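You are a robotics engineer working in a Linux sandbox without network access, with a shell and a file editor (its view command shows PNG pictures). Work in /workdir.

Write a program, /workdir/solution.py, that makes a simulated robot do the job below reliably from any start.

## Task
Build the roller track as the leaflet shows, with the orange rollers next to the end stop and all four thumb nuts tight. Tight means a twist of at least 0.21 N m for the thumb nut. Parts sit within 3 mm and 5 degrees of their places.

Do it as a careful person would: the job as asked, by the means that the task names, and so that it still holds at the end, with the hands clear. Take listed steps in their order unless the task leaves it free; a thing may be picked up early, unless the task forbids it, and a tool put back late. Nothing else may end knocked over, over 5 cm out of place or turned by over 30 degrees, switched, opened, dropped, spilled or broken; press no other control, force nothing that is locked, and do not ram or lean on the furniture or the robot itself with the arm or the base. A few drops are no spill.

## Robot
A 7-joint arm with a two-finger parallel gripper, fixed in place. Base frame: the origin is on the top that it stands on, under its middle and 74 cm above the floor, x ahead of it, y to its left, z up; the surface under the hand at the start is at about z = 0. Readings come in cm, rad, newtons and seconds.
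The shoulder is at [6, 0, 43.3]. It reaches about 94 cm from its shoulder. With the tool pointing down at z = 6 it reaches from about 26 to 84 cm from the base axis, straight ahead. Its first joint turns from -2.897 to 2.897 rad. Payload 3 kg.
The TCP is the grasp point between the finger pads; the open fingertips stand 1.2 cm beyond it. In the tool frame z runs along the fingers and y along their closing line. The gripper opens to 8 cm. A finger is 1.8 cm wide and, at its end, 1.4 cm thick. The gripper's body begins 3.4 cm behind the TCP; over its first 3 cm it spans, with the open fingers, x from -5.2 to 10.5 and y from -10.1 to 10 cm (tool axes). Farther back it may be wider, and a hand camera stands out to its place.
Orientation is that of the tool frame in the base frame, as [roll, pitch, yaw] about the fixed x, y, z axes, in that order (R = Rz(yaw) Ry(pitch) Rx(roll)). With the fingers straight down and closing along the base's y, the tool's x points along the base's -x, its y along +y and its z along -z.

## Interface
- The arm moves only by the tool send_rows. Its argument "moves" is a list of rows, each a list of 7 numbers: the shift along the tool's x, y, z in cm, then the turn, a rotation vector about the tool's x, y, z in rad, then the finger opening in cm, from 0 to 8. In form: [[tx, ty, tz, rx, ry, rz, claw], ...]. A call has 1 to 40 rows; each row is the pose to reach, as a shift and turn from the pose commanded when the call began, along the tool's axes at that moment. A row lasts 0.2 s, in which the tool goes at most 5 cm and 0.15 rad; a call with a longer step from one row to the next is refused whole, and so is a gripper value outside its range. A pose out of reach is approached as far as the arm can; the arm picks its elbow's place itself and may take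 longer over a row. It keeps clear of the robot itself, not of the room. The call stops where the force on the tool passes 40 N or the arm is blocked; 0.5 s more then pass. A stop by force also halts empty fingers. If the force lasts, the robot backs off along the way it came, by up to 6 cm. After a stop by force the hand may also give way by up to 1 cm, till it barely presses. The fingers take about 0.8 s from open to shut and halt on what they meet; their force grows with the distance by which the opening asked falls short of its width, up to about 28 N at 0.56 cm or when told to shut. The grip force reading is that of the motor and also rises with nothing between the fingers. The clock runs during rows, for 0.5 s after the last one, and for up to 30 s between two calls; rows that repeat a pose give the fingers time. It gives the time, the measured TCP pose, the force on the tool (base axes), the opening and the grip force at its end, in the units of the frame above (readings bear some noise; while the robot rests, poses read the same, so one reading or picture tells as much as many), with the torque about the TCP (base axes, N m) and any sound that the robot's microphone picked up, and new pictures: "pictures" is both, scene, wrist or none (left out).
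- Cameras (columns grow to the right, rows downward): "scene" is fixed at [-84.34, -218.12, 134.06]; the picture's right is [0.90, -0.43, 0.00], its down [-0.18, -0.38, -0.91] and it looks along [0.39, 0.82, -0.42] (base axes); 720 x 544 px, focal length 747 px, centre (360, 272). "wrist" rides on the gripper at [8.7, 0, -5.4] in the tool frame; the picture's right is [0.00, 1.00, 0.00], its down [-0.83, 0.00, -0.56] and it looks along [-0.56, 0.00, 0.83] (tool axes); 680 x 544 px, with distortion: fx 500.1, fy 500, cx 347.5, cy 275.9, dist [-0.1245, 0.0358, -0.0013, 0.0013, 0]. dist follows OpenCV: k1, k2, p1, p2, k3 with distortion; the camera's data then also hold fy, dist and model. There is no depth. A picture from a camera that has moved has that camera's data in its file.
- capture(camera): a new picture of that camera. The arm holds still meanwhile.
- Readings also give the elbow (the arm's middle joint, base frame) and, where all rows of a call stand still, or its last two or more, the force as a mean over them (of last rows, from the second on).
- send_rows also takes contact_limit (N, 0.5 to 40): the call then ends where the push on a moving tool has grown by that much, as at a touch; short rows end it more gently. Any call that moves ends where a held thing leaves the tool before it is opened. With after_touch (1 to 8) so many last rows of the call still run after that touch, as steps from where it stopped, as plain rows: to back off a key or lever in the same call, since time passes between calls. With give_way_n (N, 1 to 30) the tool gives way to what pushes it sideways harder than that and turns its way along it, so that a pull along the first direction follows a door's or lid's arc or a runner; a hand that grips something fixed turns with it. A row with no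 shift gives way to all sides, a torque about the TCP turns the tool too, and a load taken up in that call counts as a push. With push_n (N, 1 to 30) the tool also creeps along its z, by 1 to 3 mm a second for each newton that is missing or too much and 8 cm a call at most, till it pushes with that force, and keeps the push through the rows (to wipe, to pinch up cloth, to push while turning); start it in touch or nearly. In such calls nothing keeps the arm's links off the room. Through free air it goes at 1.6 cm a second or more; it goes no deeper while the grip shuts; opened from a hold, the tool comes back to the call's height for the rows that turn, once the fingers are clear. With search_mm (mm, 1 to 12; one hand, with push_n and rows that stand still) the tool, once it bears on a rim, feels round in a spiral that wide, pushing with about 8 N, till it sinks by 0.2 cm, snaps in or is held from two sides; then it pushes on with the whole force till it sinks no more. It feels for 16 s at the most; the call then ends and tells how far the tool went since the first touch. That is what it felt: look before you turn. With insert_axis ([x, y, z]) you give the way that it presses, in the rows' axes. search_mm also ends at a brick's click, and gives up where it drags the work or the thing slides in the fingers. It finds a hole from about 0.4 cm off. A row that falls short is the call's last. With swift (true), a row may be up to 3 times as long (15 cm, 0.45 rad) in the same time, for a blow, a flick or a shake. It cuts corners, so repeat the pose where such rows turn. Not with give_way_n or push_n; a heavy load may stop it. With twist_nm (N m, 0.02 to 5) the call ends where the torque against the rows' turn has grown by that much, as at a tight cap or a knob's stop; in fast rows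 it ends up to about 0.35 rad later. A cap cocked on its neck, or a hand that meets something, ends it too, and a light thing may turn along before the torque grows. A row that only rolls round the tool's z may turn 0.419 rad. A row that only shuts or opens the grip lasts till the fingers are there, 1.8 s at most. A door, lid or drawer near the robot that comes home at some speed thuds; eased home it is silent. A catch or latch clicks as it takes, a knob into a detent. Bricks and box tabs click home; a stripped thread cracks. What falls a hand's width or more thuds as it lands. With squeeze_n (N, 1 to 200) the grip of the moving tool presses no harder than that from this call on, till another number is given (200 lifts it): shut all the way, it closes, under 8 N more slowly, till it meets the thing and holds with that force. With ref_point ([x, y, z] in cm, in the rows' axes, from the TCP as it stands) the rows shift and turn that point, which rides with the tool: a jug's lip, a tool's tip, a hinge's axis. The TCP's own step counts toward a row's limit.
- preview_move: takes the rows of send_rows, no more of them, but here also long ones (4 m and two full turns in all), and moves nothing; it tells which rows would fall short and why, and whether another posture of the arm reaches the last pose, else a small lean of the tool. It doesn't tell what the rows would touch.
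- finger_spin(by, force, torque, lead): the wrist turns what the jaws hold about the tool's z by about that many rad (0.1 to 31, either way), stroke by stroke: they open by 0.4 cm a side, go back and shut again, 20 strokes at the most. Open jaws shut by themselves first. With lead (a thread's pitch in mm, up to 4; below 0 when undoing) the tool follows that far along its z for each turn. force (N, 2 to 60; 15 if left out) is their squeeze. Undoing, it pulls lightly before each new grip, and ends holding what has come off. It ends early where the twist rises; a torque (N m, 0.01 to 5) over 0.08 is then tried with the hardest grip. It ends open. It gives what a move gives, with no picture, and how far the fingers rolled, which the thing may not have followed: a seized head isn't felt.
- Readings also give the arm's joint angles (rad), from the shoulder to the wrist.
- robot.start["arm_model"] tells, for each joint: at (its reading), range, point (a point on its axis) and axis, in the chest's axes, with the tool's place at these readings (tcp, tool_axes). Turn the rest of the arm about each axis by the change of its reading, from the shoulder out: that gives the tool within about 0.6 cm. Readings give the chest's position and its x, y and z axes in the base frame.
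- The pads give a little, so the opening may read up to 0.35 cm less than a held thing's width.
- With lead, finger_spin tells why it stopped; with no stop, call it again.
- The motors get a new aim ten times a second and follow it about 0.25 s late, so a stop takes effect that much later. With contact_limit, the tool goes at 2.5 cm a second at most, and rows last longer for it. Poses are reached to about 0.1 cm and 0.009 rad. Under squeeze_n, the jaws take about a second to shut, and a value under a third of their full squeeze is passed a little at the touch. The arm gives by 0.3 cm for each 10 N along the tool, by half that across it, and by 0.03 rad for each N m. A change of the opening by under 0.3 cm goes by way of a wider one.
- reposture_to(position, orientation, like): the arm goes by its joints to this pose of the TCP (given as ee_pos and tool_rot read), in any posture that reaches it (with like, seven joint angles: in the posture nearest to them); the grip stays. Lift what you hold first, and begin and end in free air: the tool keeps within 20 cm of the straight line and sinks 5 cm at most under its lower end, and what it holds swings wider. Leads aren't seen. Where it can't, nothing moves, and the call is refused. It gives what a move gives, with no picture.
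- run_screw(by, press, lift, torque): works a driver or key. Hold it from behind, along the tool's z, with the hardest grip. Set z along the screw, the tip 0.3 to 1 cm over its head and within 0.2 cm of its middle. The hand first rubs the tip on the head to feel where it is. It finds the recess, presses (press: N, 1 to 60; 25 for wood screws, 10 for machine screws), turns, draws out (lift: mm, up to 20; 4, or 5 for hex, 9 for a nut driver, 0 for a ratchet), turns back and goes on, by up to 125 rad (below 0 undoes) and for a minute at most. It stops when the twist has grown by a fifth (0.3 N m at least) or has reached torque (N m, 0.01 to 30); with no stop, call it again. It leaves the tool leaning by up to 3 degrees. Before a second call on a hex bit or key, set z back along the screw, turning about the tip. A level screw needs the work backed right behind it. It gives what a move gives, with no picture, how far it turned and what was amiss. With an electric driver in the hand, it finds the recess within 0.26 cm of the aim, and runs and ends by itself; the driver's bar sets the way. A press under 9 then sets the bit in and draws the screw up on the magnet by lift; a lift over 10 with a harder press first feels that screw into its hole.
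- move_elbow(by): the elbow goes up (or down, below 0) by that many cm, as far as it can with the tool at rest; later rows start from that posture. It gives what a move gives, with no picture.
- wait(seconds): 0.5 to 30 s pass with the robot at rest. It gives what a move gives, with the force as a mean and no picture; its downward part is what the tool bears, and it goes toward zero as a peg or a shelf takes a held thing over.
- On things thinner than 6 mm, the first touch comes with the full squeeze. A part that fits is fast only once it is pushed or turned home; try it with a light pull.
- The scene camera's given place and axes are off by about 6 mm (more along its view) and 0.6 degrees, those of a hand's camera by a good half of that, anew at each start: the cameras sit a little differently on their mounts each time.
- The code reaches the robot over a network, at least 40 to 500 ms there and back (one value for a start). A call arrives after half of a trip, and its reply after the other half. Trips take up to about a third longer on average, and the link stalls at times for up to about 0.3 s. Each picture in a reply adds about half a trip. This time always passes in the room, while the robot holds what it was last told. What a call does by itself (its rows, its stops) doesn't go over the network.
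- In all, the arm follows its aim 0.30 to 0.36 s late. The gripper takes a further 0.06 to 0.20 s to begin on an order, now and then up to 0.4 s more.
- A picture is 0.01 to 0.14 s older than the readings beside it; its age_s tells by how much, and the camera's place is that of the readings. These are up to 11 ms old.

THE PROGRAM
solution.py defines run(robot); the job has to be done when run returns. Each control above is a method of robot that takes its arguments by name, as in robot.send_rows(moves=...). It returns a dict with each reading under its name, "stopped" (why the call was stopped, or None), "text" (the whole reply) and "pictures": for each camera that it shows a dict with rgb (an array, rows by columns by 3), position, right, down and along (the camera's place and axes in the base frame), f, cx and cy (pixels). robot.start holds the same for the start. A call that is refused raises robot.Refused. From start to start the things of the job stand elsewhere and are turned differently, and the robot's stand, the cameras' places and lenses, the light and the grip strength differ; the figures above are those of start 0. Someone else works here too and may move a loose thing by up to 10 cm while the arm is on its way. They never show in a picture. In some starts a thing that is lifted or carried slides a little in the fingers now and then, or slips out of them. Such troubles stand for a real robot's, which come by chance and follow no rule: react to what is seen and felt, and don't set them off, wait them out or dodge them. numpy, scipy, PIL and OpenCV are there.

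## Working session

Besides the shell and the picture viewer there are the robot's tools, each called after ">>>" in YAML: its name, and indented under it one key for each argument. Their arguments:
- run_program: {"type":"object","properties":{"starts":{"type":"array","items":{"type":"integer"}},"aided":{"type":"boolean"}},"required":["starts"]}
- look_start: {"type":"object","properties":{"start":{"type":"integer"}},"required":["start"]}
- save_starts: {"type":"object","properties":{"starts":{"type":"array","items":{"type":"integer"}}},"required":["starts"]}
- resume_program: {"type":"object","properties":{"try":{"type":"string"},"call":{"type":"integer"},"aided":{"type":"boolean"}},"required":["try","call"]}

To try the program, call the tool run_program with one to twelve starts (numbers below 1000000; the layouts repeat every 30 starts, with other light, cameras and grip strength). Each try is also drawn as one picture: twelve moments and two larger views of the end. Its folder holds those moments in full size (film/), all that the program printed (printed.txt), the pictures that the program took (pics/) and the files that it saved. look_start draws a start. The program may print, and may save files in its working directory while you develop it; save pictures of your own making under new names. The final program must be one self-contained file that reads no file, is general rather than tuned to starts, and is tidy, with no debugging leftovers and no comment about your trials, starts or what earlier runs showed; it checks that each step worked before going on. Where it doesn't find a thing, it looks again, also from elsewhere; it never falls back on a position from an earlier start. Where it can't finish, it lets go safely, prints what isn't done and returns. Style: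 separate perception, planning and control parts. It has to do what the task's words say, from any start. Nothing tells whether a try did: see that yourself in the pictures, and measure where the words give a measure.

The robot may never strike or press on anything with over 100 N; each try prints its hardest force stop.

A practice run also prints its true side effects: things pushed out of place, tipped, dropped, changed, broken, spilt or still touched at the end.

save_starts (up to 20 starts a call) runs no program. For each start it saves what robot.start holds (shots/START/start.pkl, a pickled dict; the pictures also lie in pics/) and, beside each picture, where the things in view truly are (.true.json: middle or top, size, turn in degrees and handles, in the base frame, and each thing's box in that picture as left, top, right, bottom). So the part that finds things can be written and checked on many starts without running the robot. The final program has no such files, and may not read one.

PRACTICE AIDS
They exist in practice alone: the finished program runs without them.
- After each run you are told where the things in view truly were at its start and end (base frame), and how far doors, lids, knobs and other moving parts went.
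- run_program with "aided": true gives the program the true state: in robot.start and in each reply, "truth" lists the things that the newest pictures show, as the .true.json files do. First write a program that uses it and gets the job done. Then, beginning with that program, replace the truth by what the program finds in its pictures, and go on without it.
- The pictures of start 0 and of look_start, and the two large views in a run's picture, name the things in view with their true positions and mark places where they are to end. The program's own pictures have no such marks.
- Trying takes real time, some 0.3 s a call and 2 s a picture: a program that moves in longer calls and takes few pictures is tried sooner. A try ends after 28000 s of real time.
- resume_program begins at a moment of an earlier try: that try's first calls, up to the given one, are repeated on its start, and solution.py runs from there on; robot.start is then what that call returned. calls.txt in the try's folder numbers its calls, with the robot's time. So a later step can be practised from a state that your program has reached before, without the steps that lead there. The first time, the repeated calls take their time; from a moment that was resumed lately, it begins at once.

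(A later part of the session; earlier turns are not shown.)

```bash
cd /workdir && cat src/30_kin.py src/35_route.py
```

```text
# =============================================================================
# Planning: the arm's postures
# =============================================================================

class Kinematics:
    """Forward and inverse kinematics, for many postures at a time."""

    def __init__(self, start):
        model = start["arm_model"]
        chest = shift(*start["chest position"])
        chest[:3, :3] = np.array(start["chest axes"]).T
        self.rest = np.array(model["at"])
        self.low, self.high = np.array(model["range"]).T
        self.points = apply(chest, model["point"])
        axes = np.array(model["axis"]) @ chest[:3, :3].T
        self.axes = axes / np.linalg.norm(axes, axis=1, keepdims=True)
        self.crosses = np.array([np.cross(np.eye(3), axis) for axis in self.axes])
        tool = shift(*model["tcp"])
        tool[:3, :3] = Rotation.from_matrix(np.array(model["tool_axes"]).T).as_matrix()
        self.tool = chest @ tool
        self.base = np.eye(4)

    def forward(self, joints):
        """Tool poses, and a point on and the direction of each joint's axis."""
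        angles = (joints - self.rest)[:, :, None, None]
        turns = np.eye(3) + np.sin(angles) * self.crosses + (1 - np.cos(angles)) * (self.crosses @ self.crosses)
        links = np.tile(np.eye(4), (len(joints), 7, 1, 1))
        links[:, :, :3, :3] = turns
        links[:, :, :3, 3] = self.points - np.einsum("njab,jb->nja", turns, self.points)
        links[:, 0] = self.base @ links[:, 0]
        for joint in range(1, 7):
            links[:, joint] = links[:, joint - 1] @ links[:, joint]
        points = np.einsum("njab,jb->nja", links[:, :, :3, :3], self.points) + links[:, :, :3, 3]
        return links[:, 6] @ self.tool, points, np.einsum("njab,jb->nja", links[:, :, :3, :3], self.axes)

    def solve(self, goals, joints, rounds=12, tidy=False):
        """Joint angles for the goals, found from those given, and which of them arrive."""
        lever = 30.0
        for count in range(rounds, -1, -1):
            tools, points, axes = self.forward(joints)
            rotations = Rotation.from_matrix(goals[:, :3, :3] @ tools[:, :3, :3].transpose(0, 2, 1))
            errors = np.hstack([(goals[:, :3, 3] - tools[:, :3, 3]) / lever, rotations.as_rotvec()])
            arrived = np.abs(errors).max(1) < 1e-3
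            if count == 0 or (arrived.all() and not tidy):
                return joints, arrived
            jacobians = np.concatenate([np.cross(axes, tools[:, None, :3, 3] - points) / lever, axes], 2)
            inverses = jacobians @ np.linalg.inv(jacobians.transpose(0, 2, 1) @ jacobians + 1e-4 * np.eye(6))
            steps = np.einsum("nja,na->nj", inverses, errors)
            if tidy and count > 5:
                wish = self._comfort_step(joints)
                steps += wish - np.einsum("nja,nka,nk->nj", inverses, jacobians, wish)
            steps /= np.maximum(1.0, np.abs(steps).max(1, keepdims=True) / 0.4)
            joints = np.clip(joints + steps, self.low, self.high)

    def _comfort_step(self, joints):
        """Leads away from the joints' ends and keeps the elbow upright."""
        wish = np.clip(self.low + 0.45 - joints, 0, None) - np.clip(joints - self.high + 0.45, 0, None)
        wish[:, 2] -= 0.3 * joints[:, 2]
        return wish

    def slack(self, joints):
        """How far the tightest joint is from its end."""
        return np.minimum(joints - self.low, self.high - joints).min(-1)

    def is_tidy(self, joints):
        """Whether the elbow is about upright and the wrist not turned over."""
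        return abs(joints[2]) < 1.0 and abs(joints[4]) < 1.3

    def postures(self, goal, near):
        """The different postures that reach a pose, the most comfortable first."""
        x, y, _ = apply(inverse(self.base), goal[:3, 3]) - self.points[0]
        seeds = [[np.arctan2(y, x), 0.5, 0.0, 2.2, wrist, 0.5, roll]
                 for wrist in (0.0, -2.3, 2.3) for roll in (-2.8, -0.8, 1.2)]
        joints, arrived = self.solve(np.tile(goal, (len(seeds) + 1, 1, 1)), np.vstack([near, seeds]), 30, True)
        found = []
        for posture in sorted(joints[arrived & (self.slack(joints) > 0.08)], key=lambda q: self.effort(q, near)):
            if all(np.abs(posture - other).max() > 0.4 for other in found):
                found.append(posture)
        return found

    def effort(self, joints, near):
        return (0.15 * np.abs(joints - near).max() + 0.4 * abs(joints[2]) + 0.1 * abs(joints[4])
                + 4 * max(0.0, 0.35 - self.slack(joints)))

    def follow(self, joints, path):
        """The postures along a path of tool poses, or None if the arm cannot keep to it."""
        result = []
        for goal in path:
            found, arrived = self.solve(goal[None], joints[None])
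            if not arrived[0] or self.slack(found[0]) < 0.04 or np.abs(found[0] - joints).max() > 0.35:
                return None
            joints = found[0]
            result.append(joints)
        return np.array(result)

# =============================================================================
# Planning: ways that keep clear of things
# =============================================================================

TIGHT, ROOMY, WIDE = 0.08, 0.7, 2.2  # clearances: beside a part, on a straight way, on a swing of the joints


def stacked(solids):
    return tuple(np.array(column) for column in zip(*solids))


def extents(poses, halves, roundings):
    """Half sizes of upright boxes round the given ones."""
    return np.einsum("...ab,...b->...a", np.abs(poses[..., :3, :3]), halves) + roundings[..., None]


def separation(first, second):
    """A lower bound on the distances between pairs of boxes; below zero where they overlap."""
    (first_poses, first_halves, first_roundings), (second_poses, second_halves, second_roundings) = first, second
    turns = first_poses[:, :3, :3].transpose(0, 2, 1) @ second_poses[:, :3, :3]
    centres = np.einsum("nba,nb->na", first_poses[:, :3, :3], second_poses[:, :3, 3] - first_poses[:, :3, 3])
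    there = centres
    for _ in range(4):
        here = np.clip(there, -first_halves, first_halves)
        local = np.clip(np.einsum("nba,nb->na", turns, here - centres), -second_halves, second_halves)
        there = centres + np.einsum("nab,nb->na", turns, local)
    own, other = np.broadcast_to(np.eye(3), turns.shape), turns.transpose(0, 2, 1)
    axes = np.concatenate([own, other, np.cross(own[:, :, None], other[:, None]).reshape(-1, 9, 3),
                           (there - here)[:, None]], 1)
    lengths = np.linalg.norm(axes, axis=2)
    gaps = (np.abs(np.einsum("nka,na->nk", axes, centres)) - np.einsum("nka,na->nk", np.abs(axes), first_halves)
            - np.einsum("nka,na->nk", np.abs(axes @ turns), second_halves))
    return np.where(lengths > 1e-6, gaps / (lengths + 1e-12), -np.inf).max(1) - first_roundings - second_roundings


class Space:
    """A set of obstacles."""
    HORIZON = 3.0

    def __init__(self, solids):
        self.boxes = stacked(solids)
        self.extents = extents(*self.boxes)

    def room(self, poses, solids):
        """For each pose, the clearance of solids that ride on it."""
        own, halves, roundings = stacked(solids)
        moved = np.array(poses)[:, None] @ own
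        apart = (np.abs(moved[:, :, None, :3, 3] - self.boxes[0][:, :3, 3])
                 - extents(moved, halves, roundings)[:, :, None] - self.extents)
        pose, solid, obstacle = np.nonzero(apart.max(-1) < self.HORIZON)
        result = np.full(len(moved), self.HORIZON)
        np.minimum.at(result, pose, separation((moved[pose, solid], halves[solid], roundings[solid]),
                                               [column[obstacle] for column in self.boxes]))
        return result


def along(start, corners, stride=1.0):
    """Poses along the straight lines from a pose through some corners."""
    return [pose for first, second in zip([start, *corners], corners) for pose in straight_path(first, second, stride)]


def is_direct(tools):
    """Whether a swing keeps near to the straight line between its ends, with the fingers downwards."""
    places = tools[:, :3, 3]
    return (np.linalg.norm(places - np.linspace(places[0], places[-1], len(places)), axis=1).max() < 11
            and places[:, 2].min() > places[[0, -1], 2].min() - 3
            and tools[:, 2, 2].max() < tools[[0, -1], 2, 2].max() + 0.15)


@dataclass
class Leg:
    """A straight move to a pose or, with a posture, a swing of the joints."""
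    pose: np.ndarray
    posture: np.ndarray = None


@dataclass
class Route:
    legs: list
    joints: np.ndarray


class Router:
    """Plans moves of the tool, with the solids that ride on it, among obstacles."""

    def __init__(self, kinematics, space, solids, out_of_reach):
        self.kinematics, self.space, self.solids, self.out_of_reach = kinematics, space, solids, out_of_reach

    def shuns(self, poses):
        """Whether one of the poses is close to one that the arm has failed to reach."""
        return any(is_small(step_between(pose, other), 2.5, 0.1) for pose in poses for other in self.out_of_reach)

    def clear(self, start, corners, margin):
        return self.space.room(along(start, corners), self.solids).min() >= margin

    def can_leave(self, start, corners):
        """Whether a way out keeps clear or, from a place that is too tight already, gets no tighter."""
        return self.clear(start, corners, min(TIGHT, self.space.room([start], self.solids)[0] - 0.02))

    def arm_clear(self, postures):
        """Whether the forearm and the wrist, taken as a row of balls, keep clear."""
        points = self.kinematics.forward(postures[::2])[1]
        balls = [shift(*(share * elbow + (1 - share) * wrist))
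                 for elbow, wrist in points[:, [3, 5]] for share in (0.0, 0.25, 0.5)]
        return self.space.room(balls, [box(NOTHING, (14, 14, 14), 7.0)]).min() > 0

    def follow(self, joints, start, corners):
        """The posture after straight moves through some corners, or None if the arm cannot make them."""
        if not corners:
            return joints
        postures = None if self.shuns(corners) else self.kinematics.follow(joints, along(start, corners, 2.5))
        return postures[-1] if postures is not None and self.arm_clear(postures) else None

    def routes(self, joints, start, goal, then=()):
        """Routes to the goal that leave the arm able to go on through the corners in then, the best first."""
        postures = self.kinematics.postures(goal, joints)
        postures = [posture for posture in postures if self.follow(posture, goal, then) is not None]
        if not postures or self.shuns([goal]) or self.space.room([goal], self.solids)[0] < TIGHT:
            return
        plain = self._plain(joints, start, goal, then)
        if plain and (self.kinematics.is_tidy(plain.joints) or np.abs(plain.joints - joints).max() < 0.3):
            yield plain
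            plain = None
        leaving = list(itertools.islice(self._ways_out(joints, start), 2))
        yield from filter(None, (self._steered(leaving, posture, goal) for posture in postures[:4]))
        if plain:
            yield plain

    def route(self, *ends):
        return next(self.routes(*ends), None)

    def _ways(self, start, goal, margin):
        """Lists of corners: up, across, and down again; each way is taken as low as it can be."""
        if self.clear(start, [goal], margin if distance(start, goal) > 2 else TIGHT):
            yield [goal]
        step = step_between(start, goal)
        angle = np.linalg.norm(step[3:])
        half_turns = [start @ turn(*step[3:] / 2) @ turn(z=extra) for extra in (0, np.pi)[:1 + (abs(step[5]) > 0.4)]]
        middle = (start[:3, 3] + goal[:3, 3]) / 2
        for via_x, via in itertools.product((middle[0], 0.0), half_turns):
            for height in max(start[2, 3], goal[2, 3]) + np.array([0, 1, 2, 3.5, 5, 7, 10, 14, 20, 28]):
                first, last = (raised(pose, height - pose[2, 3]) for pose in (start, goal))
                across = [shift(*([via_x, middle[1], height] - via[:3, 3])) @ via, last]
                if via_x == middle[0] and via is half_turns[0] and angle < 2.8:
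                    across = [last]
                if not (self.can_leave(start, [first]) and self.clear(last, [goal], TIGHT)):
                    break
                if self.clear(first, across, margin):
                    yield [first, *across, goal]
                    break

    def _plain(self, joints, start, goal, then):
        """A route of straight moves, on which the arm picks its postures itself."""
        for corners in self._ways(start, goal, ROOMY):
            end = self.follow(joints, start, corners)
            if end is not None and self.follow(end, goal, then) is not None:
                return Route([Leg(corner) for corner in corners], end)
        return None

    def _ways_out(self, joints, pose):
        """Short ways from a pose into free air, each with the posture after it."""
        for rise, share in ((0, 0), (2, 0), (4, 0), (7, 0), (3, 0.3), (7, 0.3), (12, 0), (12, 0.4), (7, 0.8), (20, 0.4)):
            last = shift(-share * pose[0, 3], -0.3 * share * pose[1, 3], rise) @ pose
            corners = [raised(pose, 3), last] if share else [last]
            if self.space.room([last], self.solids)[0] > WIDE and self.can_leave(pose, corners):
                end = self.follow(joints, pose, corners)
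                if end is not None:
                    yield corners, end

    def _steered(self, leaving, posture, goal):
        """A route on which the arm leaves by one of some ways and, swinging in free air, goes over to a posture."""
        arriving = itertools.islice(self._ways_out(posture, goal), 2)
        for (out, first), (back, last) in zip(itertools.cycle(leaving), arriving):
            for corners in self._ways(out[-1], back[-1], WIDE):
                swings = self._swings(first, along(out[-1], corners, 2.5)[::-3][::-1], last)
                if swings:
                    return Route([*map(Leg, out), *swings, *map(Leg, [*back[:-1], goal])], posture)
        return None

    def _swings(self, first, poses, last):
        """The fewest swings from one posture to another that stop at some of the poses on the way, or None."""
        postures, arrived = self.kinematics.solve(np.array(poses), np.linspace(first, last, len(poses) + 1)[1:], 20)
        usable = arrived & (self.kinematics.slack(postures) > 0.04)
        stops = [Leg(pose, posture) for pose, posture in itertools.compress(zip(poses, postures), usable)
                 if not self.shuns([pose])]
        legs = [Leg(None, first)]
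        while legs[-1].pose is not poses[-1]:
            reached = next((k for k in reversed(range(len(stops))) if self._can_swing(legs[-1].posture, stops[k].posture)), None)
            if reached is None:
                return None
            legs.append(stops[reached])
            stops = stops[reached + 1:]
        return legs[1:]

    def _can_swing(self, first, last):
        swing = np.linspace(first, last, 4 + int(14 * np.abs(last - first).max()))
        tools = self.kinematics.forward(swing)[0]
        return is_direct(tools) and self.space.room(tools, self.solids).min() > 0.7 * WIDE and self.arm_clear(swing)
```

```bash
cd /workdir && cat src/40_plan.py src/50_arm.py
```

```text
# =============================================================================
# Planning: views, grips and pushes
# =============================================================================

CAMERA_PITCH = 0.598
LEAFLET_BACK, LEAFLET_TRAVEL = 13.7, 4.3
FIRST_TURN, LONGEST_STROKE = 2.5, 5.1


def aimed(turned, target, range_, mount):
    """The tool pose, turned like this, that has a target in the middle of the picture."""
    camera = turned @ mount
    return shift(*(target - range_ * camera[:3, 2] - camera[:3, 3])) @ turned


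def viewpoints(target, range_, mount, base, yaws=(np.pi, 0.0, np.pi / 2, -np.pi / 2)):
    """Tool poses that put a target in the middle of the picture, the steepest views first."""
    outward = np.subtract(target, base[:3, 3]) * [1, 1, 0]
    axis = np.cross(outward / np.linalg.norm(outward), UP)
    for slant, yaw in itertools.product((0.0, 0.25, 0.5, -0.25), yaws):
        yield aimed(turn(*(slant * axis)) @ pointing_down(0, 0, 0, yaw) @ turn(y=CAMERA_PITCH), target, range_, mount)


@dataclass
class Grip:
    """The tool's pose on a part, the opening on the way there, and how little it is liked."""
    pose: np.ndarray
    opening: float
    cost: float


def grip_on(thing, offset, height, yaw, pitch=0.0, roll=0.0):
    return thing.pose @ pointing_down(offset, 0, height, yaw) @ turn(y=pitch) @ turn(x=roll)


def roller_grips(roller):
    """Beside a close neighbour the opening is narrow, and the hand a little higher and aside."""
    return [Grip(grip_on(roller, 0, max(height, 1.6 + 2.5 * abs(roll) - roller.place[2]), yaw, roll=roll) @ shift(y=aside),
                 opening, 3 * abs(roll) + height + 0.1 * (opening < 4))
            for yaw in (np.pi, 0) for roll in (0, -0.12, 0.12, -0.25, 0.25, -0.4, 0.4) for height in (0.1, 0.35)
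            for opening, aside in ((4.6, 0), (3.1, 0), (3.1, -0.1), (3.1, 0.1))]


def stop_grips(stop):
    return [Grip(grip_on(stop, 1.5 * np.cos(yaw), height, yaw), 2.6, height) for yaw in (np.pi, 0) for height in (1.1, 2.0)]


def bar_grips(bar):
    """The grip is off the middle, with the nearer hole in the camera's sight; the cost is the risk of sagging."""
    return [Grip(grip_on(bar, offset * np.cos(yaw), height, yaw, roll=roll), opening,
                 0.1 * offset * (0.6 * height + 5 * abs(roll)) + 0.2 * (4.2 - opening))
            for offset in (9, 11, 13) for height in (0.7, 1.0, 1.25) for yaw in (np.pi, 0)
            for roll in (0, -0.07, 0.07, -0.13, 0.13) for opening in (4.2, 3.0)]


def nut_grips(nut):
    """The pads take the nut between them, with the fingertips just above its lower face."""
    grips = []
    for yaw, pitch, height in itertools.product(np.radians(np.arange(0, 360, 15)),
                                                (0, -0.25, 0.25, -0.5, 0.5, -0.8, 0.8), (-0.5, -0.1)):
        tips = 0.5 * np.cos(pitch) + 0.9 * abs(np.sin(pitch))
        pose = grip_on(nut, 0, height + tips, yaw, pitch) @ shift(z=0.5 - FINGERTIP)
        grips += [Grip(pose, opening, 3 * abs(pitch) + height + 0.2 * (5 - opening)) for opening in (5.0, 3.5)]
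    return grips


GRIPS = {STEEL_ROLLER: roller_grips, ORANGE_ROLLER: roller_grips, STOP: stop_grips, BAR: bar_grips, NUT: nut_grips}


def in_hand(tool, pose):
    """A part's pose in the tool's axes once the pads have centred it and squared it up."""
    held = inverse(tool) @ pose
    across = np.array([0.0, np.copysign(1.0, held[1, 1]), 0.0])
    up = held[:3, 2] * [1, 0, 1]
    up /= np.linalg.norm(up)
    held[:3, :3] = np.c_[np.cross(across, up), across, up]
    held[1, 3] = 0.0
    return held


def release_opening(kind):
    return kind.width + (0.45 if kind in ROLLERS else 0.9)


def way_in(seat, goal, tool):
    """The poses of a part from just above its seat to a little below it."""
    top, bottom = raised(goal, seat.entry + 0.5), raised(goal, -0.3)
    poses = [top, *straight_path(top, bottom, 0.13)]
    if seat.kind is STOP and seat.built_in:
        # One corner goes in first, well clear of the slot's end; that end then guides the other corner in.
        corner = shift(-STOP_SIZE[0] / 2, 0, -STOP.height / 2)
        top, *corners = [goal @ corner @ shift(inward, 0, seat.entry - depth) @ turn(y=-tilt) @ inverse(corner)
                         for inward, depth, tilt in ((0.3, -0.5, 0.05), (0.3, 0.5, 0.05), (-0.11, 0.6, 0.05),
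                                                     (-0.11, 0.8, 0.0), (0.0, 1.2, 0.0))]
        poses = [top, *along(top, [*corners, bottom], 0.13)]
    if seat.kind is BAR and seat.built_in:
        # The bar sways about the stud next to the hand, so that its other hole finds its stud too.
        stud = min((goal @ shift(side * STUD_ALONG) for side in (-1, 1)), key=lambda pose: distance(pose, tool))
        poses[4:20] = [stud @ turn(z=0.008 * np.sin(k * np.pi / 4)) @ inverse(stud) @ pose
                       for k, pose in enumerate(poses[4:20], 1)]
    return poses


@dataclass
class Transfer:
    """How a part gets from where it lies to a seat."""
    thing: Thing
    grip: Grip
    approach: Route
    lift: list
    seat: Seat


@dataclass
class Drag:
    """How a part is drawn over the table by the tips of the shut fingers."""
    thing: Thing
    approach: Route
    touch: np.ndarray
    end: np.ndarray


class Planner:
    """Plans from the arm's present posture, on the bench as it is known."""

    def __init__(self, kinematics, bench, joints, pose):
        self.kinematics, self.bench, self.joints, self.pose = kinematics, bench, joints, pose

    def router(self, solids, without=None):
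        return Router(self.kinematics, Space(self.bench.obstacles(without)), solids, self.bench.out_of_reach)

    def route(self, goal, solids, then=()):
        return self.router(solids).route(self.joints, self.pose, goal, then)

    def grips(self, thing, margin=TIGHT, standing_for=None):
        """The grips on a part that touch nothing else, the best first."""
        space, result = Space(self.bench.obstacles(standing_for or thing)), []
        grips = GRIPS[thing.kind](thing)
        for opening in {grip.opening for grip in grips}:
            chosen = [grip for grip in grips if grip.opening == opening]
            poses = [grip.pose for grip in chosen]
            fits = Space(thing.solids).room(poses, PALM) > TIGHT
            rooms = np.minimum(space.room(poses, PALM), space.room([raised(pose, 0.3) for pose in poses], fingers(opening)))
            fits &= space.room(poses, fingers(opening)) > TIGHT
            for grip, room in zip(itertools.compress(chosen, fits), rooms[fits]):
                if room > margin:
                    grip.cost += max(0.0, 0.6 - room) + 0.03 * np.linalg.norm(step_between(self.pose, grip.pose)[3:])
                    result.append(grip)
        return sorted(result, key=lambda grip: grip.cost)

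    def has_room(self, seat, tool, without=None, margin=-0.15):
        """Whether the hand can go down to this pose, and open, with a part for a seat."""
        if seat.built_in and tool[2, 2] > (-0.99 if seat.kind is NUT else -0.95):
            return False
        poses = [raised(tool, rise) for rise in (0.1, 1, 2, 3, 4)]
        return Space(self.bench.obstacles(without)).room(poses, hand(release_opening(seat.kind))).min() > margin

    def goals(self, seat, held, without=None, margin=0.25):
        """The poses of a held part on its seat that leave room for the hand and that the arm reaches."""
        poses = [seat.pose @ turn(z=2 * np.pi * k / seat.kind.symmetry) for k in range(seat.kind.symmetry)]
        for pose in sorted(poses, key=lambda pose: np.linalg.norm(step_between(self.pose, pose @ inverse(held))[3:])):
            tool = pose @ inverse(held)
            if self.has_room(seat, tool, without, margin) and self.kinematics.postures(tool, self.joints):
                yield pose

    def carry(self, seat, goal, held, joints, start, without=None):
        """The route of a held part to just above its seat."""
        tool = goal @ inverse(held)
        above = raised(tool, seat.entry + 0.9)
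        then = [tool, tool @ turn(z=FIRST_TURN)] if seat.kind is NUT and seat.built_in else [tool]
        solids = hand(seat.kind.width) + placed(held, seat.kind.solids)
        return self.router(solids, without).route(joints, start, above, then)

    def transfer(self, things, seats):
        """The best way to bring one of the parts to one of the seats, or None."""
        options = sorted(((thing, grip) for thing in things for grip in self.grips(thing)), key=lambda pair: pair[1].cost)
        effort = 0
        for thing, grip in options:
            held = in_hand(grip.pose, thing.pose)
            targets = list(itertools.islice(((seat, goal) for seat in seats for goal in self.goals(seat, held, thing)), 6))
            if not targets or not self.kinematics.postures(grip.pose, self.joints):
                continue
            lift = self._lift(thing, grip, held)
            for approach, joints in self._approaches(grip.pose, hand(grip.opening), lift, thing) if lift else []:
                for seat, goal in targets:
                    if self.carry(seat, goal, held, joints, lift[-1], thing):
                        return Transfer(thing, grip, approach, lift, seat)
                    effort += 4
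            effort += bool(lift)
            if effort > 100:
                break
        return None

    def _lift(self, thing, grip, held):
        """Corners that take a part up and, where something is above it, out from under that."""
        router = self.router(hand(thing.kind.width) + placed(held, thing.kind.solids), thing)
        free = raised(grip.pose, 3.2 if thing.kind is STOP else 1.2)
        outward = self.kinematics.base[:3, 0]
        for aside in [NOTHING, -4 * grip.pose[:3, 2], *(amount * outward for amount in (2, 4, 7))]:
            corners = [shift(*aside) @ free, shift(*(aside + 7 * UP)) @ free]
            if router.can_leave(free, corners):
                return [free, corners[0], raised(corners[0], 2.0)]
        return None

    def _approaches(self, touch, solids, then, thing):
        """Routes to a pose to look from before the hand goes down, each with the posture at the end of then."""
        router = self.router(solids)
        for rise in (8.0, 5.5):
            hover = touch @ shift(z=-rise)
            if self.router(solids, thing).clear(hover, [touch], TIGHT):
                for route in router.routes(self.joints, self.pose, hover, [touch, *then]):
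                    yield route, router.follow(route.joints, hover, [touch, *then])

    def _can_be_taken(self, thing, standing_for, seats):
        """Whether a part that lay like this would have a comfortable grip."""
        for grip in self.grips(thing, 0.35, standing_for)[:12]:
            held = in_hand(grip.pose, thing.pose)
            if (any(True for seat in seats for _ in self.goals(seat, held, standing_for))
                    and all(self.kinematics.postures(grip.pose @ shift(z=-rise), self.joints) for rise in (0, 5.5))):
                return True
        return False

    def _parking(self, nut):
        """Free places on the table, past the ends of the bars, where a nut is easy to take."""
        poses = [level(x, side * y, LOOKS[NUT].usual_height) for x in (-14, -17, -20) for side in (-1, 1) for y in range(26, 50, 3)]
        rooms = Space(self.bench.obstacles(nut)).room([raised(pose, 3.2) for pose in poses], [box(NOTHING, (2, 2, 0))])
        others = Space(self.bench.parts(nut) + self.bench.fixtures).room(poses, [box(NOTHING, (5, 5, 1), 0.5)])
        reaches = np.linalg.norm([pose[:2, 3] - apply(self.kinematics.base, self.kinematics.points[0])[:2] for pose in poses], axis=1)
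        free = itertools.compress(poses, (rooms > 2.9) & (others > 1.5) & (reaches > 36) & (reaches < 68))
        return [Seat("parking place", NUT, pose, 0.3, built_in=False)
                for pose in sorted(free, key=lambda pose: distance(pose, nut.pose))[:4]]

    def rescue(self, things, seats=()):
        """A way to get one of the parts out of an awkward place: a nut is parked; else a nut or a bar is dragged."""
        for nut in (thing for thing in things if thing.kind is NUT):
            parking = self._parking(nut)
            transfer = self.transfer([nut], parking)
            if transfer:
                return transfer
            seats = [*seats, *parking[:1]]
        return self._drag([thing for thing in things if thing.kind in (NUT, BAR)], seats)

    def _drag(self, things, seats):
        """The shortest drag after which one of the parts can be taken, or None."""
        steps = [np.array([x, y, 0.0]) for x in (0, -1, 1, -2, 2, -3, 3, -4.5, 4.5, -6, 6, 8) for y in range(-18, 19, 3) if x or y]
        for step, thing in itertools.product(sorted(steps, key=np.linalg.norm), things):
            moved = Thing(thing.kind, shift(*step) @ thing.pose)
            way = [raised(pose, 0.35) for pose in straight_path(thing.pose, moved.pose)]
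            rooms = Space(self.bench.obstacles(thing)).room([raised(thing.pose, 0.35), *way], thing.kind.solids)
            if rooms.min() >= min(rooms[0] - 0.02, 0.3) and self._can_be_taken(moved, thing, seats):
                drag = self._press(thing, step)
                if drag:
                    return drag
        return None

    def _press(self, thing, step):
        """Where and how the fingertips can press on a part for the whole of a drag."""
        offsets = (0, -4, 4, -8, 8, -11, 11, -14, 14, -18, 18) if thing.kind is BAR else (0,)
        options = []
        for offset, yaw, pitch in itertools.product(offsets, np.arange(8) * np.pi / 4, (0, -0.3, 0.3, -0.55, 0.55)):
            edge_of_tips = shift(0.9 * np.sign(pitch), 0, -FINGERTIP)
            touch = grip_on(thing, offset, thing.kind.height / 2, yaw, pitch) @ edge_of_tips
            options.append((0.05 * abs(offset) + 2 * abs(pitch), touch))
        poses = np.array([touch for _, touch in options])
        space = Space(self.bench.obstacles(thing))
        rooms = np.min([space.room(shift(*(share * step)) @ poses, hand(0.0)) for share in np.linspace(0, 1, 6)], 0)
        rooms = np.minimum(rooms, Space(thing.solids).room(poses, PALM))
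        for _, touch in sorted(itertools.compress(options, rooms > 0.4), key=lambda option: option[0])[:30]:
            end = shift(*step) @ touch
            for approach, _ in self._approaches(touch, hand(0.0), [end, end @ shift(z=-4)], thing):
                return Drag(thing, approach, touch, end)
        return None

    def leaflet_push(self):
        """Tool poses before and after a push with both fingertips that leaves room for the hand on the far rail."""
        leaflet = self.bench.leaflet
        skew = abs(np.sin(heading(leaflet.pose)))
        if leaflet.place[0] - STUD_ALONG * skew > LEAFLET_BACK - 0.4:
            return None
        height = 7.2
        touch = (level(leaflet.place[0] + height * LEAFLET_RUN / LEAFLET_HEIGHT, leaflet.place[1], height)
                 @ pointing_down(0, 0, 0, np.pi) @ turn(y=-0.35) @ shift(0.9, 0, -FINGERTIP))
        travel = np.clip(LEAFLET_BACK + 0.3 - leaflet.place[0], 0.5, LEAFLET_TRAVEL)
        return shift(x=-1.5) @ touch, shift(x=travel) @ touch

    def stroke(self, nut, most):
        """How far the tool can roll about a nut, up to the given angle in its direction."""
        router, joints, angle = self.router(hand(release_opening(NUT)), nut), self.joints, 0.0
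        while abs(angle) < abs(most):
            here, angle = self.pose @ turn(z=angle), angle + np.copysign(0.3, most)
            there = self.pose @ turn(z=angle)
            joints = router.follow(joints, here, [there]) if router.clear(here, [there], TIGHT) else None
            if joints is None or self.kinematics.slack(joints) < min(0.15, self.kinematics.slack(self.joints) - 0.03):
                return angle - np.copysign(0.3, most)
        return angle




# =============================================================================
# Control: moving the arm
# =============================================================================

class Slipped(Trouble):
    """The held part has left the fingers."""


class OutOfReach(Trouble):
    def __init__(self, pose):
        super().__init__("the arm does not reach a pose")
        self.pose = pose


def pose_of(reply):
    pose = shift(*reply["ee_pos"])
    pose[:3, :3] = Rotation.from_euler("xyz", reply["tool_rot"]).as_matrix()
    return pose


def eased_path(first, second, stride, swing):
    """Poses along a straight way that begins and ends at half speed."""
    step = step_between(first, second)
    count = int(np.ceil(max(np.linalg.norm(step[:3]) / stride, np.linalg.norm(step[3:]) / swing, 1)))
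    return [first @ nudge(step * min(k + 0.5, count) / count) for k in range(count + 1)]


class Arm:
    """The robot's controls in track coordinates. Every call checks that a held part is still there."""
    MOST_ROWS = 40

    def __init__(self, robot, calibration):
        self.robot, self.calibration, self.state = robot, calibration, robot.start
        self.mount = inverse(pose_of(self.state)) @ camera_pose(self.state["pictures"]["wrist"])
        self.kinematics = Kinematics(robot.start)
        self.opening, self.load = 8.0, None
        self._command = pose_of(self.state)

    @property
    def base(self):
        return self.calibration.base @ shift(*self.calibration.tool_offset)

    @property
    def pose(self):
        return self.base @ pose_of(self.state)

    @property
    def aim(self):
        """The pose that the robot's rows count from: what it was last told, corrected by the readings."""
        return self.base @ self._command

    @property
    def joints(self):
        return np.array(self.state["joint angles"])

    @property
    def gap(self):
        return self.state["finger_gap"]

    @property
    def twist(self):
        """The torque with which the tool turns something about its own z axis."""
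        return -float(np.dot(self.state["torque"], pose_of(self.state)[:3, 2]))

    def _call(self, control, aim, **arguments):
        """Runs a control that should end at the aim, and tells whether it was stopped."""
        try:
            self.state = control(**arguments)
        except self.robot.Refused as refusal:
            raise OutOfReach(aim) from refusal
        stopped = bool(self.state["stopped"])
        lag = step_between(aim, self.pose)
        followed = not stopped and "push_n" not in arguments and is_small(lag, 0.3, 0.03)
        self._command = inverse(self.base) @ aim @ nudge(lag * (0.5 if followed else 1.0))
        if self.load and (self.gap < 0.6 * self.load.width - 0.1 or "left the tool" in self.state["text"]):
            kind, self.load = self.load, None
            raise Slipped(f"the {kind.name} slipped out of the fingers")
        return stopped

    def _send(self, steps, **options):
        rows = [[*map(float, step), float(self.opening)] for step in steps]
        return self._call(self.robot.send_rows, self.aim @ nudge(steps[-1]), moves=rows, **options)

    def through(self, poses, **options):
        """Moves through poses that lie a row apart, and tells whether that was stopped."""
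        for first in range(0, len(poses), self.MOST_ROWS):
            if self._send([step_between(self.aim, pose) for pose in poses[first:first + self.MOST_ROWS]], **options):
                return True
        return False

    def move(self, goal):
        """Goes straight to a pose through free air."""
        if is_small(step_between(self.aim, goal), 0.02, 0.002):
            return
        pace = 0.7 if self.load else 1.0
        stopped = self.through(eased_path(self.aim, goal, 3.5 * pace, 0.13 * pace))
        if stopped or not is_small(step_between(self.pose, goal), 0.8, 0.05):
            raise OutOfReach(goal)

    def swing(self, goal, posture, splits=3):
        """Goes by the joints to a posture; where the robot finds no way there, in two halves."""
        told = inverse(self.base) @ goal
        try:
            stopped = self._call(self.robot.reposture_to, goal, position=told[:3, 3].tolist(), like=posture.tolist(),
                                 orientation=Rotation.from_matrix(told[:3, :3]).as_euler("xyz").tolist())
        except OutOfReach:
            if not splits:
                raise
            middle = (self.joints + posture) / 2
            self.swing(self.kinematics.forward(middle[None])[0][0], middle, splits - 1)
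            self.swing(goal, posture, splits - 1)
        else:
            if stopped:
                raise OutOfReach(goal)

    def travel(self, route, opening=None):
        """Takes a route; an empty hand ends with the given opening, and is no wider on the way."""
        if not self.load:
            self.open_to(min(opening, self.opening))
        for leg in route.legs:
            if leg.posture is None:
                self.move(leg.pose)
            else:
                self.swing(leg.pose, leg.posture)
        if not self.load:
            self.open_to(opening)

    def settle(self, goal):
        """Goes to a pose, and takes out what the readings show of an error."""
        self.move(goal)
        for _ in range(3):
            if is_small(step_between(self.pose, goal), 0.09, 0.006):
                return
            self.through([goal])
        if not is_small(step_between(self.pose, goal), 0.3, 0.025):
            raise OutOfReach(goal)

    def retreat(self, length):
        """Draws the tool back along its own axis, as far as that goes."""
        if length > 0:
            self.through(eased_path(self.aim, self.aim @ shift(z=-length), 2.0, 0.1))

    def creep(self, poses, limit):
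        """Goes slowly through some poses, and tells whether a touch ended that."""
        return self.through(poses, contact_limit=limit)

    def press(self, force):
        """Goes down in small steps until the tool bears with this force, and tells whether it does."""
        for _ in range(8):
            if self.state["force"][2] > force:
                return True
            self.through([raised(self.aim, -0.1)])
        return False

    def rub(self, corners, push, stride):
        """Moves through some corners while the tool keeps pushing along its z axis."""
        return self.through(along(self.aim, corners, stride), push_n=push)

    def feel_for_hole(self):
        return self._send([np.zeros(6)] * 5, push_n=8.0, search_mm=4.0)

    def roll(self, angle, pace=0.32, lead=0.0, **options):
        """Turns about the tool's z axis, going forward by the lead for each whole turn."""
        angles = np.linspace(0, angle, int(np.ceil(abs(angle) / pace)) + 1)[1:]
        return self._send([np.array([0, 0, lead * share / (2 * np.pi), 0, 0, share]) for share in angles], **options)

    def rest(self):
        self._call(self.robot.wait, self.aim, seconds=0.5)

    def open_to(self, opening):
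        self.load = None
        for _ in range(2):
            if abs(opening - self.opening) > 0.01 or abs(opening - self.gap) > 0.3:
                self.opening = opening
                self._send([np.zeros(6)])

    def grip(self, kind, squeeze=200.0):
        """Shuts the fingers, and tells whether they hold something as wide as this kind of part."""
        self.opening = 0.0
        self._send([np.zeros(6)] * 2, squeeze_n=squeeze)
        self.load = kind if -0.4 < self.gap - kind.width < 0.3 else None
        return self.load is not None

    def look(self):
        picture = self.robot.capture(camera="wrist")["pictures"]["wrist"]
        return View(picture, pose_of(self.state), self.gap, self.calibration)
```

```bash
cd /workdir && cat src/55_scout.py src/60_job.py
```

```text
# =============================================================================
# Control: getting about and looking round
# =============================================================================

OVERVIEW = [(-6, -42), (-6, -21), (-6, 0), (-6, 21), (-6, 42), (-22, 42)]
CLOSER_VIEW = [*[(2, y) for y in range(-45, 50, 15)], *[(-17, y) for y in range(45, -50, -15)],
               (-32, -40), (-32, 35), (-32, 52), (-12, 56)]


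class Scout:
    """Takes the camera round, and keeps the bench up to date with what it shows."""

    def __init__(self, arm, bench):
        self.arm, self.bench = arm, bench

    def planner(self):
        arm = self.arm
        arm.kinematics.base = arm.base
        return Planner(arm.kinematics, self.bench, arm.joints, arm.aim)

    def travel(self, plan, opening=None):
        """Takes the route that plan(planner) gives, or a new one where the arm falls short; tells whether it arrived."""
        for _ in range(4):
            route = plan(self.planner())
            if route is None:
                break
            try:
                self.arm.travel(route, opening)
                return True
            except OutOfReach as trouble:
                self.bench.out_of_reach.append(trouble.pose)
        return False

    def go(self, goal, opening, then=()):
        """Brings the empty hand to a pose, and tells whether it arrived."""
        return self.travel(lambda planner: planner.route(goal, hand(opening), then), opening)

    def look_from(self, poses):
        """A list with the view from the first of the poses that can be reached; else an empty one."""
        return [self.arm.look()] if any(self.go(pose, 8.0) for pose in poses) else []

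    def look_at(self, places, range_):
        return [view for place in places
                for view in self.look_from(viewpoints(np.r_[place, 0][:3], range_, self.arm.mount, self.arm.base))]

    def survey(self):
        """Finds the frame, and then everything round it."""
        self._find_frame()
        views = self.look_at(OVERVIEW, 46)
        frame = fit(FRAME, np.eye(4), views, (1, 1, 0, 0, 0, 0.03), 14)
        self.bench.calibration.base = inverse(frame.pose) @ self.bench.calibration.base
        self.bench.ends = table_ends(views)
        self.find_leaflet()
        self.bench.surveyed = True
        for end, yaw in itertools.product((1, -1), np.pi * np.array([0.5, 1.0, 1.5, 0.0])):
            views += self.look_from([pointing_down(0, end * 17.5, 14, yaw)])
        if calibrate(views) < 0.5:
            raise Trouble("the frame does not look as it should")
        self.bench.seats = seats_in_order(slot_end(views))
        self.find_leaflet()
        for kind in LOOKS:
            self._note(kind, views)
        self.search()

    def _find_frame(self):
        self.arm.retreat(42 - self.arm.aim[2, 3])
        views = []
        for place in ((38, 0), (32, -28), (32, 28), (52, 0), (10, -42), (10, 42)):
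            views += self.look_at([place], 60)
            frame = spot_frame(views) if views else None
            if frame is not None:
                self.bench.calibration.base = inverse(frame)
                self.bench.out_of_reach.clear()
                return
        raise Trouble("the blue frame is nowhere to be seen")

    def find_leaflet(self):
        views = []
        for y, range_, slant in ((0, 42, 0.2), (0, 52, 0.35), (-12, 42, 0.2), (12, 42, 0.2)):
            pose = aimed(pointing_down(0, 0, 0, np.pi) @ turn(y=slant), np.array([14, y, 8]), range_, self.arm.mount)
            views += self.look_from([pose])
            leaflet = find_leaflet(views, FRAME.solids) if views else None
            if leaflet:
                self.bench.leaflet = leaflet
                return
        raise Trouble("the leaflet is nowhere to be seen")

    def _note(self, kind, views, askew=False):
        """Adds the parts of a kind that the views show and that were missing."""
        bench = self.bench
        if views and bench.missing(kind):
            known = [*bench.loose, *bench.built.values()]
            found = [thing for thing in find(kind, views, bench.blockers(), askew) if not any(map(thing.meets, known))]
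            for thing in found[:bench.missing(kind)]:
                bench.add(thing)

    def search(self, near=None):
        """Looks for the missing parts: first round a place, then all over the table."""
        rounds = [(OVERVIEW, 50), (CLOSER_VIEW, 33)]
        if near is not None:
            rounds = [([near[:2] + step for step in ((0, 0), (0, -9), (0, 9))], 38), *rounds]
        for places, range_ in rounds:
            if any(map(self.bench.missing, LOOKS)):
                views = self.look_at(places, range_)
                for askew, kind in itertools.product((False, True), LOOKS):
                    self._note(kind, views, askew)

    def look_again(self, thing):
        """Corrects a part's pose by a new picture, and tells whether it was there."""
        found = refit(thing, [self.arm.look()], self.bench.blockers(thing))
        if found:
            thing.pose = found.pose
        return found is not None

    def look_at_held(self, kind, held):
        """A part's pose in the tool's axes, as a new picture shows it."""
        for _ in range(2):
            found = find_held(kind, held, self.arm.look(), self.bench.blockers())
            if found is not None:
                return found
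            self.arm.rest()
        raise Trouble(f"the {kind.name} has slid too far in the fingers")

    def confirms(self, seat, views):
        """Whether the part on a seat is seen to sit as it should, in these views or else from elsewhere."""
        thing = self.bench.built[seat]
        for range_ in (None, 26, 34):
            views = self.look_at([thing.place], range_) if range_ else views
            found = refit(thing, views, self.bench.blockers(thing), extra_leeway=ASKEW / 2)
            if found and seat.holds(found.pose):
                return True
        return False

    def inspect(self):
        """Looks over what has been built, and returns the seats whose parts do not sit as they should."""
        views = self.look_at([(0, y, RAIL_TOP) for y in (-15, 0, 15)], 30) if self.bench.built else []
        return [seat for seat in self.bench.built if not self.confirms(seat, views)]


# =============================================================================
# Control: handling the parts
# =============================================================================

TIGHT_TWIST = 0.28  # N m; above the 0.21 that is asked for by more than the readings' noise
TIGHTENING_STEP = 0.09
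TURNING_HEIGHT = RAIL_TOP + BAR.height + FINGERTIP + 0.35
TRIAL_OFFSETS = ((0, 0), (0, 0), (0.13, 0), (-0.13, 0), (0, 0.12), (0, -0.12))


class Lost(Trouble):
    """A part is not where it was thought to be."""

    def __init__(self, thing):
        super().__init__(f"the {thing.kind.name} is not where it was")
        self.thing = thing


class Hands:
    """Takes, sets down, drags and turns single parts."""

    def __init__(self, arm, scout, bench):
        self.arm, self.scout, self.bench = arm, scout, bench
        self.held, self.origin = np.eye(4), None

    @property
    def part(self):
        """The pose of the held part."""
        return self.arm.pose @ self.held

    def _correction(self, thing):
        """How a part lies now against how it was thought to, by a look from close by."""
        before = thing.pose
        if not self.scout.look_again(thing):
            raise Lost(thing)
        if not is_small(step_between(before, thing.pose), 0.7, 0.06):
            raise Trouble(f"the {thing.kind.name} has moved")
        return thing.pose @ inverse(before)

    def _look_at_held(self):
        self.held = self.scout.look_at_held(self.arm.load, self.held)

    def take(self, transfer):
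        arm, thing = self.arm, transfer.thing
        arm.travel(transfer.approach, transfer.grip.opening)
        correction = self._correction(thing)
        grip = correction @ transfer.grip.pose
        arm.settle(grip @ shift(z=-(FINGERTIP + thing.kind.height / 2 + 0.4)))
        arm.creep(straight_path(arm.aim, grip, 0.35), 8.0)
        if distance(arm.pose, grip) > 0.4:
            raise OutOfReach(transfer.grip.pose)
        if not arm.grip(thing.kind):
            arm.open_to(transfer.grip.opening)
            raise Lost(thing)
        self.held = in_hand(arm.pose, thing.pose)
        self.origin = Seat("place it came from", thing.kind, self.part, transfer.lift[0][2, 3] - grip[2, 3], False)
        self.bench.loose.remove(thing)
        for corner in transfer.lift:
            arm.move(correction @ corner)
        self._look_at_held()

    def carry(self, seat):
        """Brings the held part to just above a seat, and returns the pose that it is to have there; or None."""
        for goal in itertools.islice(self.scout.planner().goals(seat, self.held, margin=-0.15), 6):
            if self.scout.travel(lambda planner: planner.carry(seat, goal, self.held, planner.joints, planner.pose)):
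                return goal
        return None

    def _lower(self, poses, limit=6.0):
        """Takes the held part slowly through some poses until it bears, and tells whether it is about down."""
        tools = [pose @ inverse(self.held) for pose in poses]
        self.arm.settle(tools[0])
        self.arm.creep(tools[1:], limit)
        return self.part[2, 3] < poses[-1][2, 3] + 0.55

    def _ease_in(self, seat, goal):
        """Eases a part that has caught to and fro under a light push, and lowers it further if it then sinks."""
        arm = self.arm
        arm.rub([shift(*(0.18 * side * goal[:3, axis])) @ arm.aim for axis in (1, 0) for side in (-1, 1, 0)], 3.5, 0.08)
        if self.part[2, 3] < goal[2, 3] + seat.entry - 0.5:
            bottom = level(*self.part[:2, 3], goal[2, 3] - 0.3, heading(goal))
            arm.creep(straight_path(arm.aim, bottom @ inverse(self.held), 0.13), 6.0)

    def insert(self, seat, goal):
        """Lowers the held part onto its seat; where it catches, it is lifted and tried afresh."""
        arm = self.arm
        for offset in TRIAL_OFFSETS:
            self._look_at_held()
            if not self.scout.planner().has_room(seat, goal @ inverse(self.held), margin=-0.3):
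                raise Trouble(f"the {seat.kind.name} has slid too far in the fingers")
            if not self._lower(way_in(seat, goal @ shift(*offset), arm.aim)) and seat.kind is not STOP:
                self._ease_in(seat, goal)
            self._look_at_held()
            if seat.holds(self.part):
                return
            arm.move(raised(arm.aim, goal[2, 3] + seat.entry + 0.9 - self.part[2, 3] + 8 * abs(self.part[2, 0])))
        raise Trouble(f"the {seat.kind.name} does not go onto its seat")

    def bring(self, transfer):
        """Takes a part and sets it on a seat, where it is noted and still held."""
        seat = transfer.seat
        self.take(transfer)
        goal = self.carry(seat)
        if goal is None:
            raise OutOfReach(transfer.grip.pose)
        if seat.kind is NUT and seat.built_in:
            self.start_nut(seat, goal)
        else:
            self.insert(seat, goal)
        thing, self.origin = Thing(seat.kind, goal), None
        self.bench.add(thing)
        return thing

    def let_go(self):
        arm = self.arm
        arm.open_to(release_opening(arm.load) if arm.load else max(arm.opening, min(arm.gap + 0.5, 8.0)))
        arm.retreat(min(6.0, 20.0 - arm.aim[2, 3]))

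    def _put_back(self):
        """Sets the held part down where it came from, and tells whether there was a way."""
        goal = self.carry(self.origin)
        if goal is None:
            return False
        with suppress(Trouble):
            self._look_at_held()
        self._lower(way_in(self.origin, goal, self.arm.aim), 12.0)
        self.bench.loose.append(Thing(self.origin.kind, goal))
        return True

    def free(self):
        """Puts a carried part back where it came from or, failing that, down where it is; then draws back."""
        arm = self.arm
        with suppress(Trouble):
            if arm.load and self.origin and self._put_back():
                self.origin = None
        with suppress(Trouble):
            if arm.load and self.origin:
                arm.creep(straight_path(arm.aim, raised(arm.aim, FINGERTIP - arm.aim[2, 3]), 0.3), 4.0)
        self.let_go()

    def start_nut(self, seat, goal):
        """Sets the held nut on its stud and turns it, until a light pull shows that the thread has taken."""
        arm = self.arm
        for _ in range(4):
            self._look_at_held()
            arm.settle(raised(goal, seat.entry + 0.4) @ inverse(self.held))
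            arm.feel_for_hole()
            if self.part[2, 3] < goal[2, 3] + seat.entry - 0.22:
                axis = shift(*self.part[:3, 3])
                arm.through([axis @ turn(z=-angle) @ inverse(axis) @ arm.aim
                             for angle in np.linspace(0, FIRST_TURN, 19)[1:]], push_n=3.0)
                if arm.creep(straight_path(arm.aim, raised(arm.aim, 0.6), 0.06), 7.0):
                    return
            arm.move(raised(goal, seat.entry + 1.0) @ inverse(self.held))
        raise Trouble("the thumb nut does not go onto its stud")

    def _regrip_nut(self, seat, nut):
        """Turns the open hand back as far as it can go and grips the nut; returns how far it can then turn."""
        arm = self.arm
        arm.open_to(release_opening(NUT))
        arm.move(pointing_down(*seat.pose[:2, 3], TURNING_HEIGHT, heading(arm.aim)))
        back = self.scout.planner().stroke(nut, -LONGEST_STROKE)
        if back:
            arm.roll(back)
        arm.settle(pointing_down(*seat.pose[:2, 3], TURNING_HEIGHT, heading(arm.aim)))
        if not arm.grip(NUT, 28.0):
            raise Trouble("the thumb nut is not on its stud")
        stroke = self.scout.planner().stroke(nut, LONGEST_STROKE)
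        if stroke < 0.5:
            raise Trouble("the hand has no room to turn the thumb nut")
        return stroke

    def tighten_nut(self, seat, nut):
        """Runs a nut down in long strokes and, once it is snug, in small steps until the twist is enough."""
        arm, turned, snug = self.arm, 0.0, False
        if not arm.load:
            poses = [pointing_down(*nut.place[:2], TURNING_HEIGHT, yaw) for yaw in np.pi * np.array([1.0, 0.5, 1.5, 0.0])]
            if not any(self.scout.go(raised(pose, 3.0), release_opening(NUT), [pose]) for pose in poses):
                raise Trouble("the hand cannot get at the thumb nut")
        while turned < 2.5 * 2 * np.pi * seat.entry / THREAD_PITCH:
            stroke = self._regrip_nut(seat, nut)
            turned += stroke
            if not snug:
                snug = arm.roll(stroke, 0.25, THREAD_PITCH, twist_nm=0.2) or arm.twist > 0.12
                continue
            twists = [0.0]
            for _ in range(min(20, int(stroke / TIGHTENING_STEP))):
                arm.roll(TIGHTENING_STEP)
                twists.append(arm.twist)
                if min(twists[-2:]) > TIGHT_TWIST or twists[-1] > TIGHT_TWIST + 0.07:
                    return
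            snug = max(twists[-8:]) > 0.12
        raise Trouble("the thumb nut does not get tight")

    def drag(self, drag):
        """Draws a part over the table, and notes where it should be then."""
        arm, thing = self.arm, drag.thing
        arm.travel(drag.approach, 0.0)
        correction = self._correction(thing)
        touch, step = correction @ drag.touch, drag.end[:3, 3] - drag.touch[:3, 3]
        try:
            arm.settle(touch @ shift(z=-0.7))
        except OutOfReach as trouble:
            raise OutOfReach(drag.touch) from trouble
        if not (arm.creep(straight_path(arm.aim, touch @ shift(z=0.6), 0.12), 5.0) and arm.press(7.0)):
            raise Lost(thing)
        arm.through(straight_path(arm.aim, shift(*step) @ arm.aim, 0.6))
        thing.pose = shift(*step) @ thing.pose
        arm.retreat(4.0)

    def push_leaflet(self):
        """Slides the leaflet back a little, where it leaves no room for the hand over the far rail."""
        push = self.scout.planner().leaflet_push()
        if push and not self.scout.go(push[0], 8.0, push[1:]):
            raise OutOfReach(push[0])
        self.bench.leaflet_pushed = True
        if push:
            self.arm.creep(straight_path(*push, 0.25), 15.0)
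            self.arm.move(push[0])
            self.scout.find_leaflet()


# =============================================================================
# The job
# =============================================================================

TRIES = 12  # for each seat


class Job:
    def __init__(self, robot):
        self.bench = Bench(Calibration())
        self.arm = Arm(robot, self.bench.calibration)
        self.scout = Scout(self.arm, self.bench)
        self.hands = Hands(self.arm, self.scout, self.bench)

    def build(self):
        """Fills the seats in their order, and looks over the work before it is covered and at the end."""
        self.scout.survey()
        tries = dict.fromkeys(self.bench.seats, TRIES)
        for kinds in ((*ROLLERS, STOP), (*ROLLERS, STOP, BAR, NUT)):
            while seats := [seat for seat in self.bench.open_seats() if seat.kind in kinds]:
                seat = seats[0]
                if not self.bench.of_kind(seat.kind):
                    self.scout.search()
                if not self.bench.of_kind(seat.kind):
                    raise Trouble(f"no {seat.kind.name} is to be seen")
                if not tries[seat]:
                    raise Trouble(f"the {seat.name} could not be fitted")
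                tries[seat] -= 1
                self._try(seat)
                if seats[-1] in self.bench.built:
                    self._reopen(self.scout.inspect())

    def _try(self, seat):
        """Takes one step towards filling a seat, and sets things right after trouble."""
        try:
            self._advance(seat)
        except Trouble as trouble:
            print(f"Trouble with the {seat.name}: {trouble}.")
            if isinstance(trouble, OutOfReach):
                self.bench.out_of_reach.append(trouble.pose)
            if isinstance(trouble, Lost):
                self.bench.loose.remove(trouble.thing)
            self.hands.free()
            self.scout.search(trouble.thing.place if isinstance(trouble, Lost) else self.hands.part[:3, 3])
            if isinstance(trouble, Slipped):
                self._reopen(self.scout.inspect())

    def _reopen(self, seats):
        """Takes parts that do not sit right for loose ones again, and looks how they lie."""
        for seat in seats:
            print(f"The {seat.name} does not sit right.")
            del self.bench.built[seat]
        for seat in seats:
            self.scout.search(seat.pose[:3, 3])

    def _advance(self, seat):
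        """Does the next thing that a seat needs: fits a part, or first brings one to where it can be taken."""
        bench, hands, planner = self.bench, self.hands, self.scout.planner()
        things = bench.of_kind(seat.kind)
        if seat.kind is BAR and not bench.leaflet_pushed:
            return hands.push_leaflet()
        for thing in filter(seat.has_caught, things):
            return self._finish(seat, thing)
        buried = [nut for nut in bench.of_kind(NUT) if seat.kind in ROLLERS and in_frame(nut.place)]
        strays = [thing for thing in things if in_frame(thing.place)]
        step = (planner.rescue(buried) or planner.transfer(strays, [seat]) or planner.transfer(things, [seat])
                or planner.rescue(things, [seat]))
        if isinstance(step, Transfer):
            thing = hands.bring(step)
            return self._finish(seat, thing) if step.seat is seat else hands.let_go()
        if step is None:
            bench.out_of_reach.clear()
            raise Trouble(f"the hand cannot get at any {seat.kind.name}")
        hands.drag(step)
        bench.loose.remove(step.thing)
        return self.scout.search(step.thing.place)

    def _finish(self, seat, thing):
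        """Tightens a part on its seat if it is a nut, lets go of it and checks how it sits."""
        if seat.kind is NUT:
            self.hands.tighten_nut(seat, thing)
        self.hands.let_go()
        self.bench.loose.remove(thing)
        self.bench.built[seat] = thing
        self.bench.out_of_reach.clear()
        if not self.scout.confirms(seat, [self.arm.look()]):
            self._reopen([seat])


def run(robot):
    job = Job(robot)
    try:
        job.build()
    except Trouble as trouble:
        undone = ", ".join(seat.name for seat in job.bench.open_seats()) or "the whole track"
        print(f"Stopped, as {trouble}. Not done: {undone}.")
    else:
        print("The roller track is built.")
```

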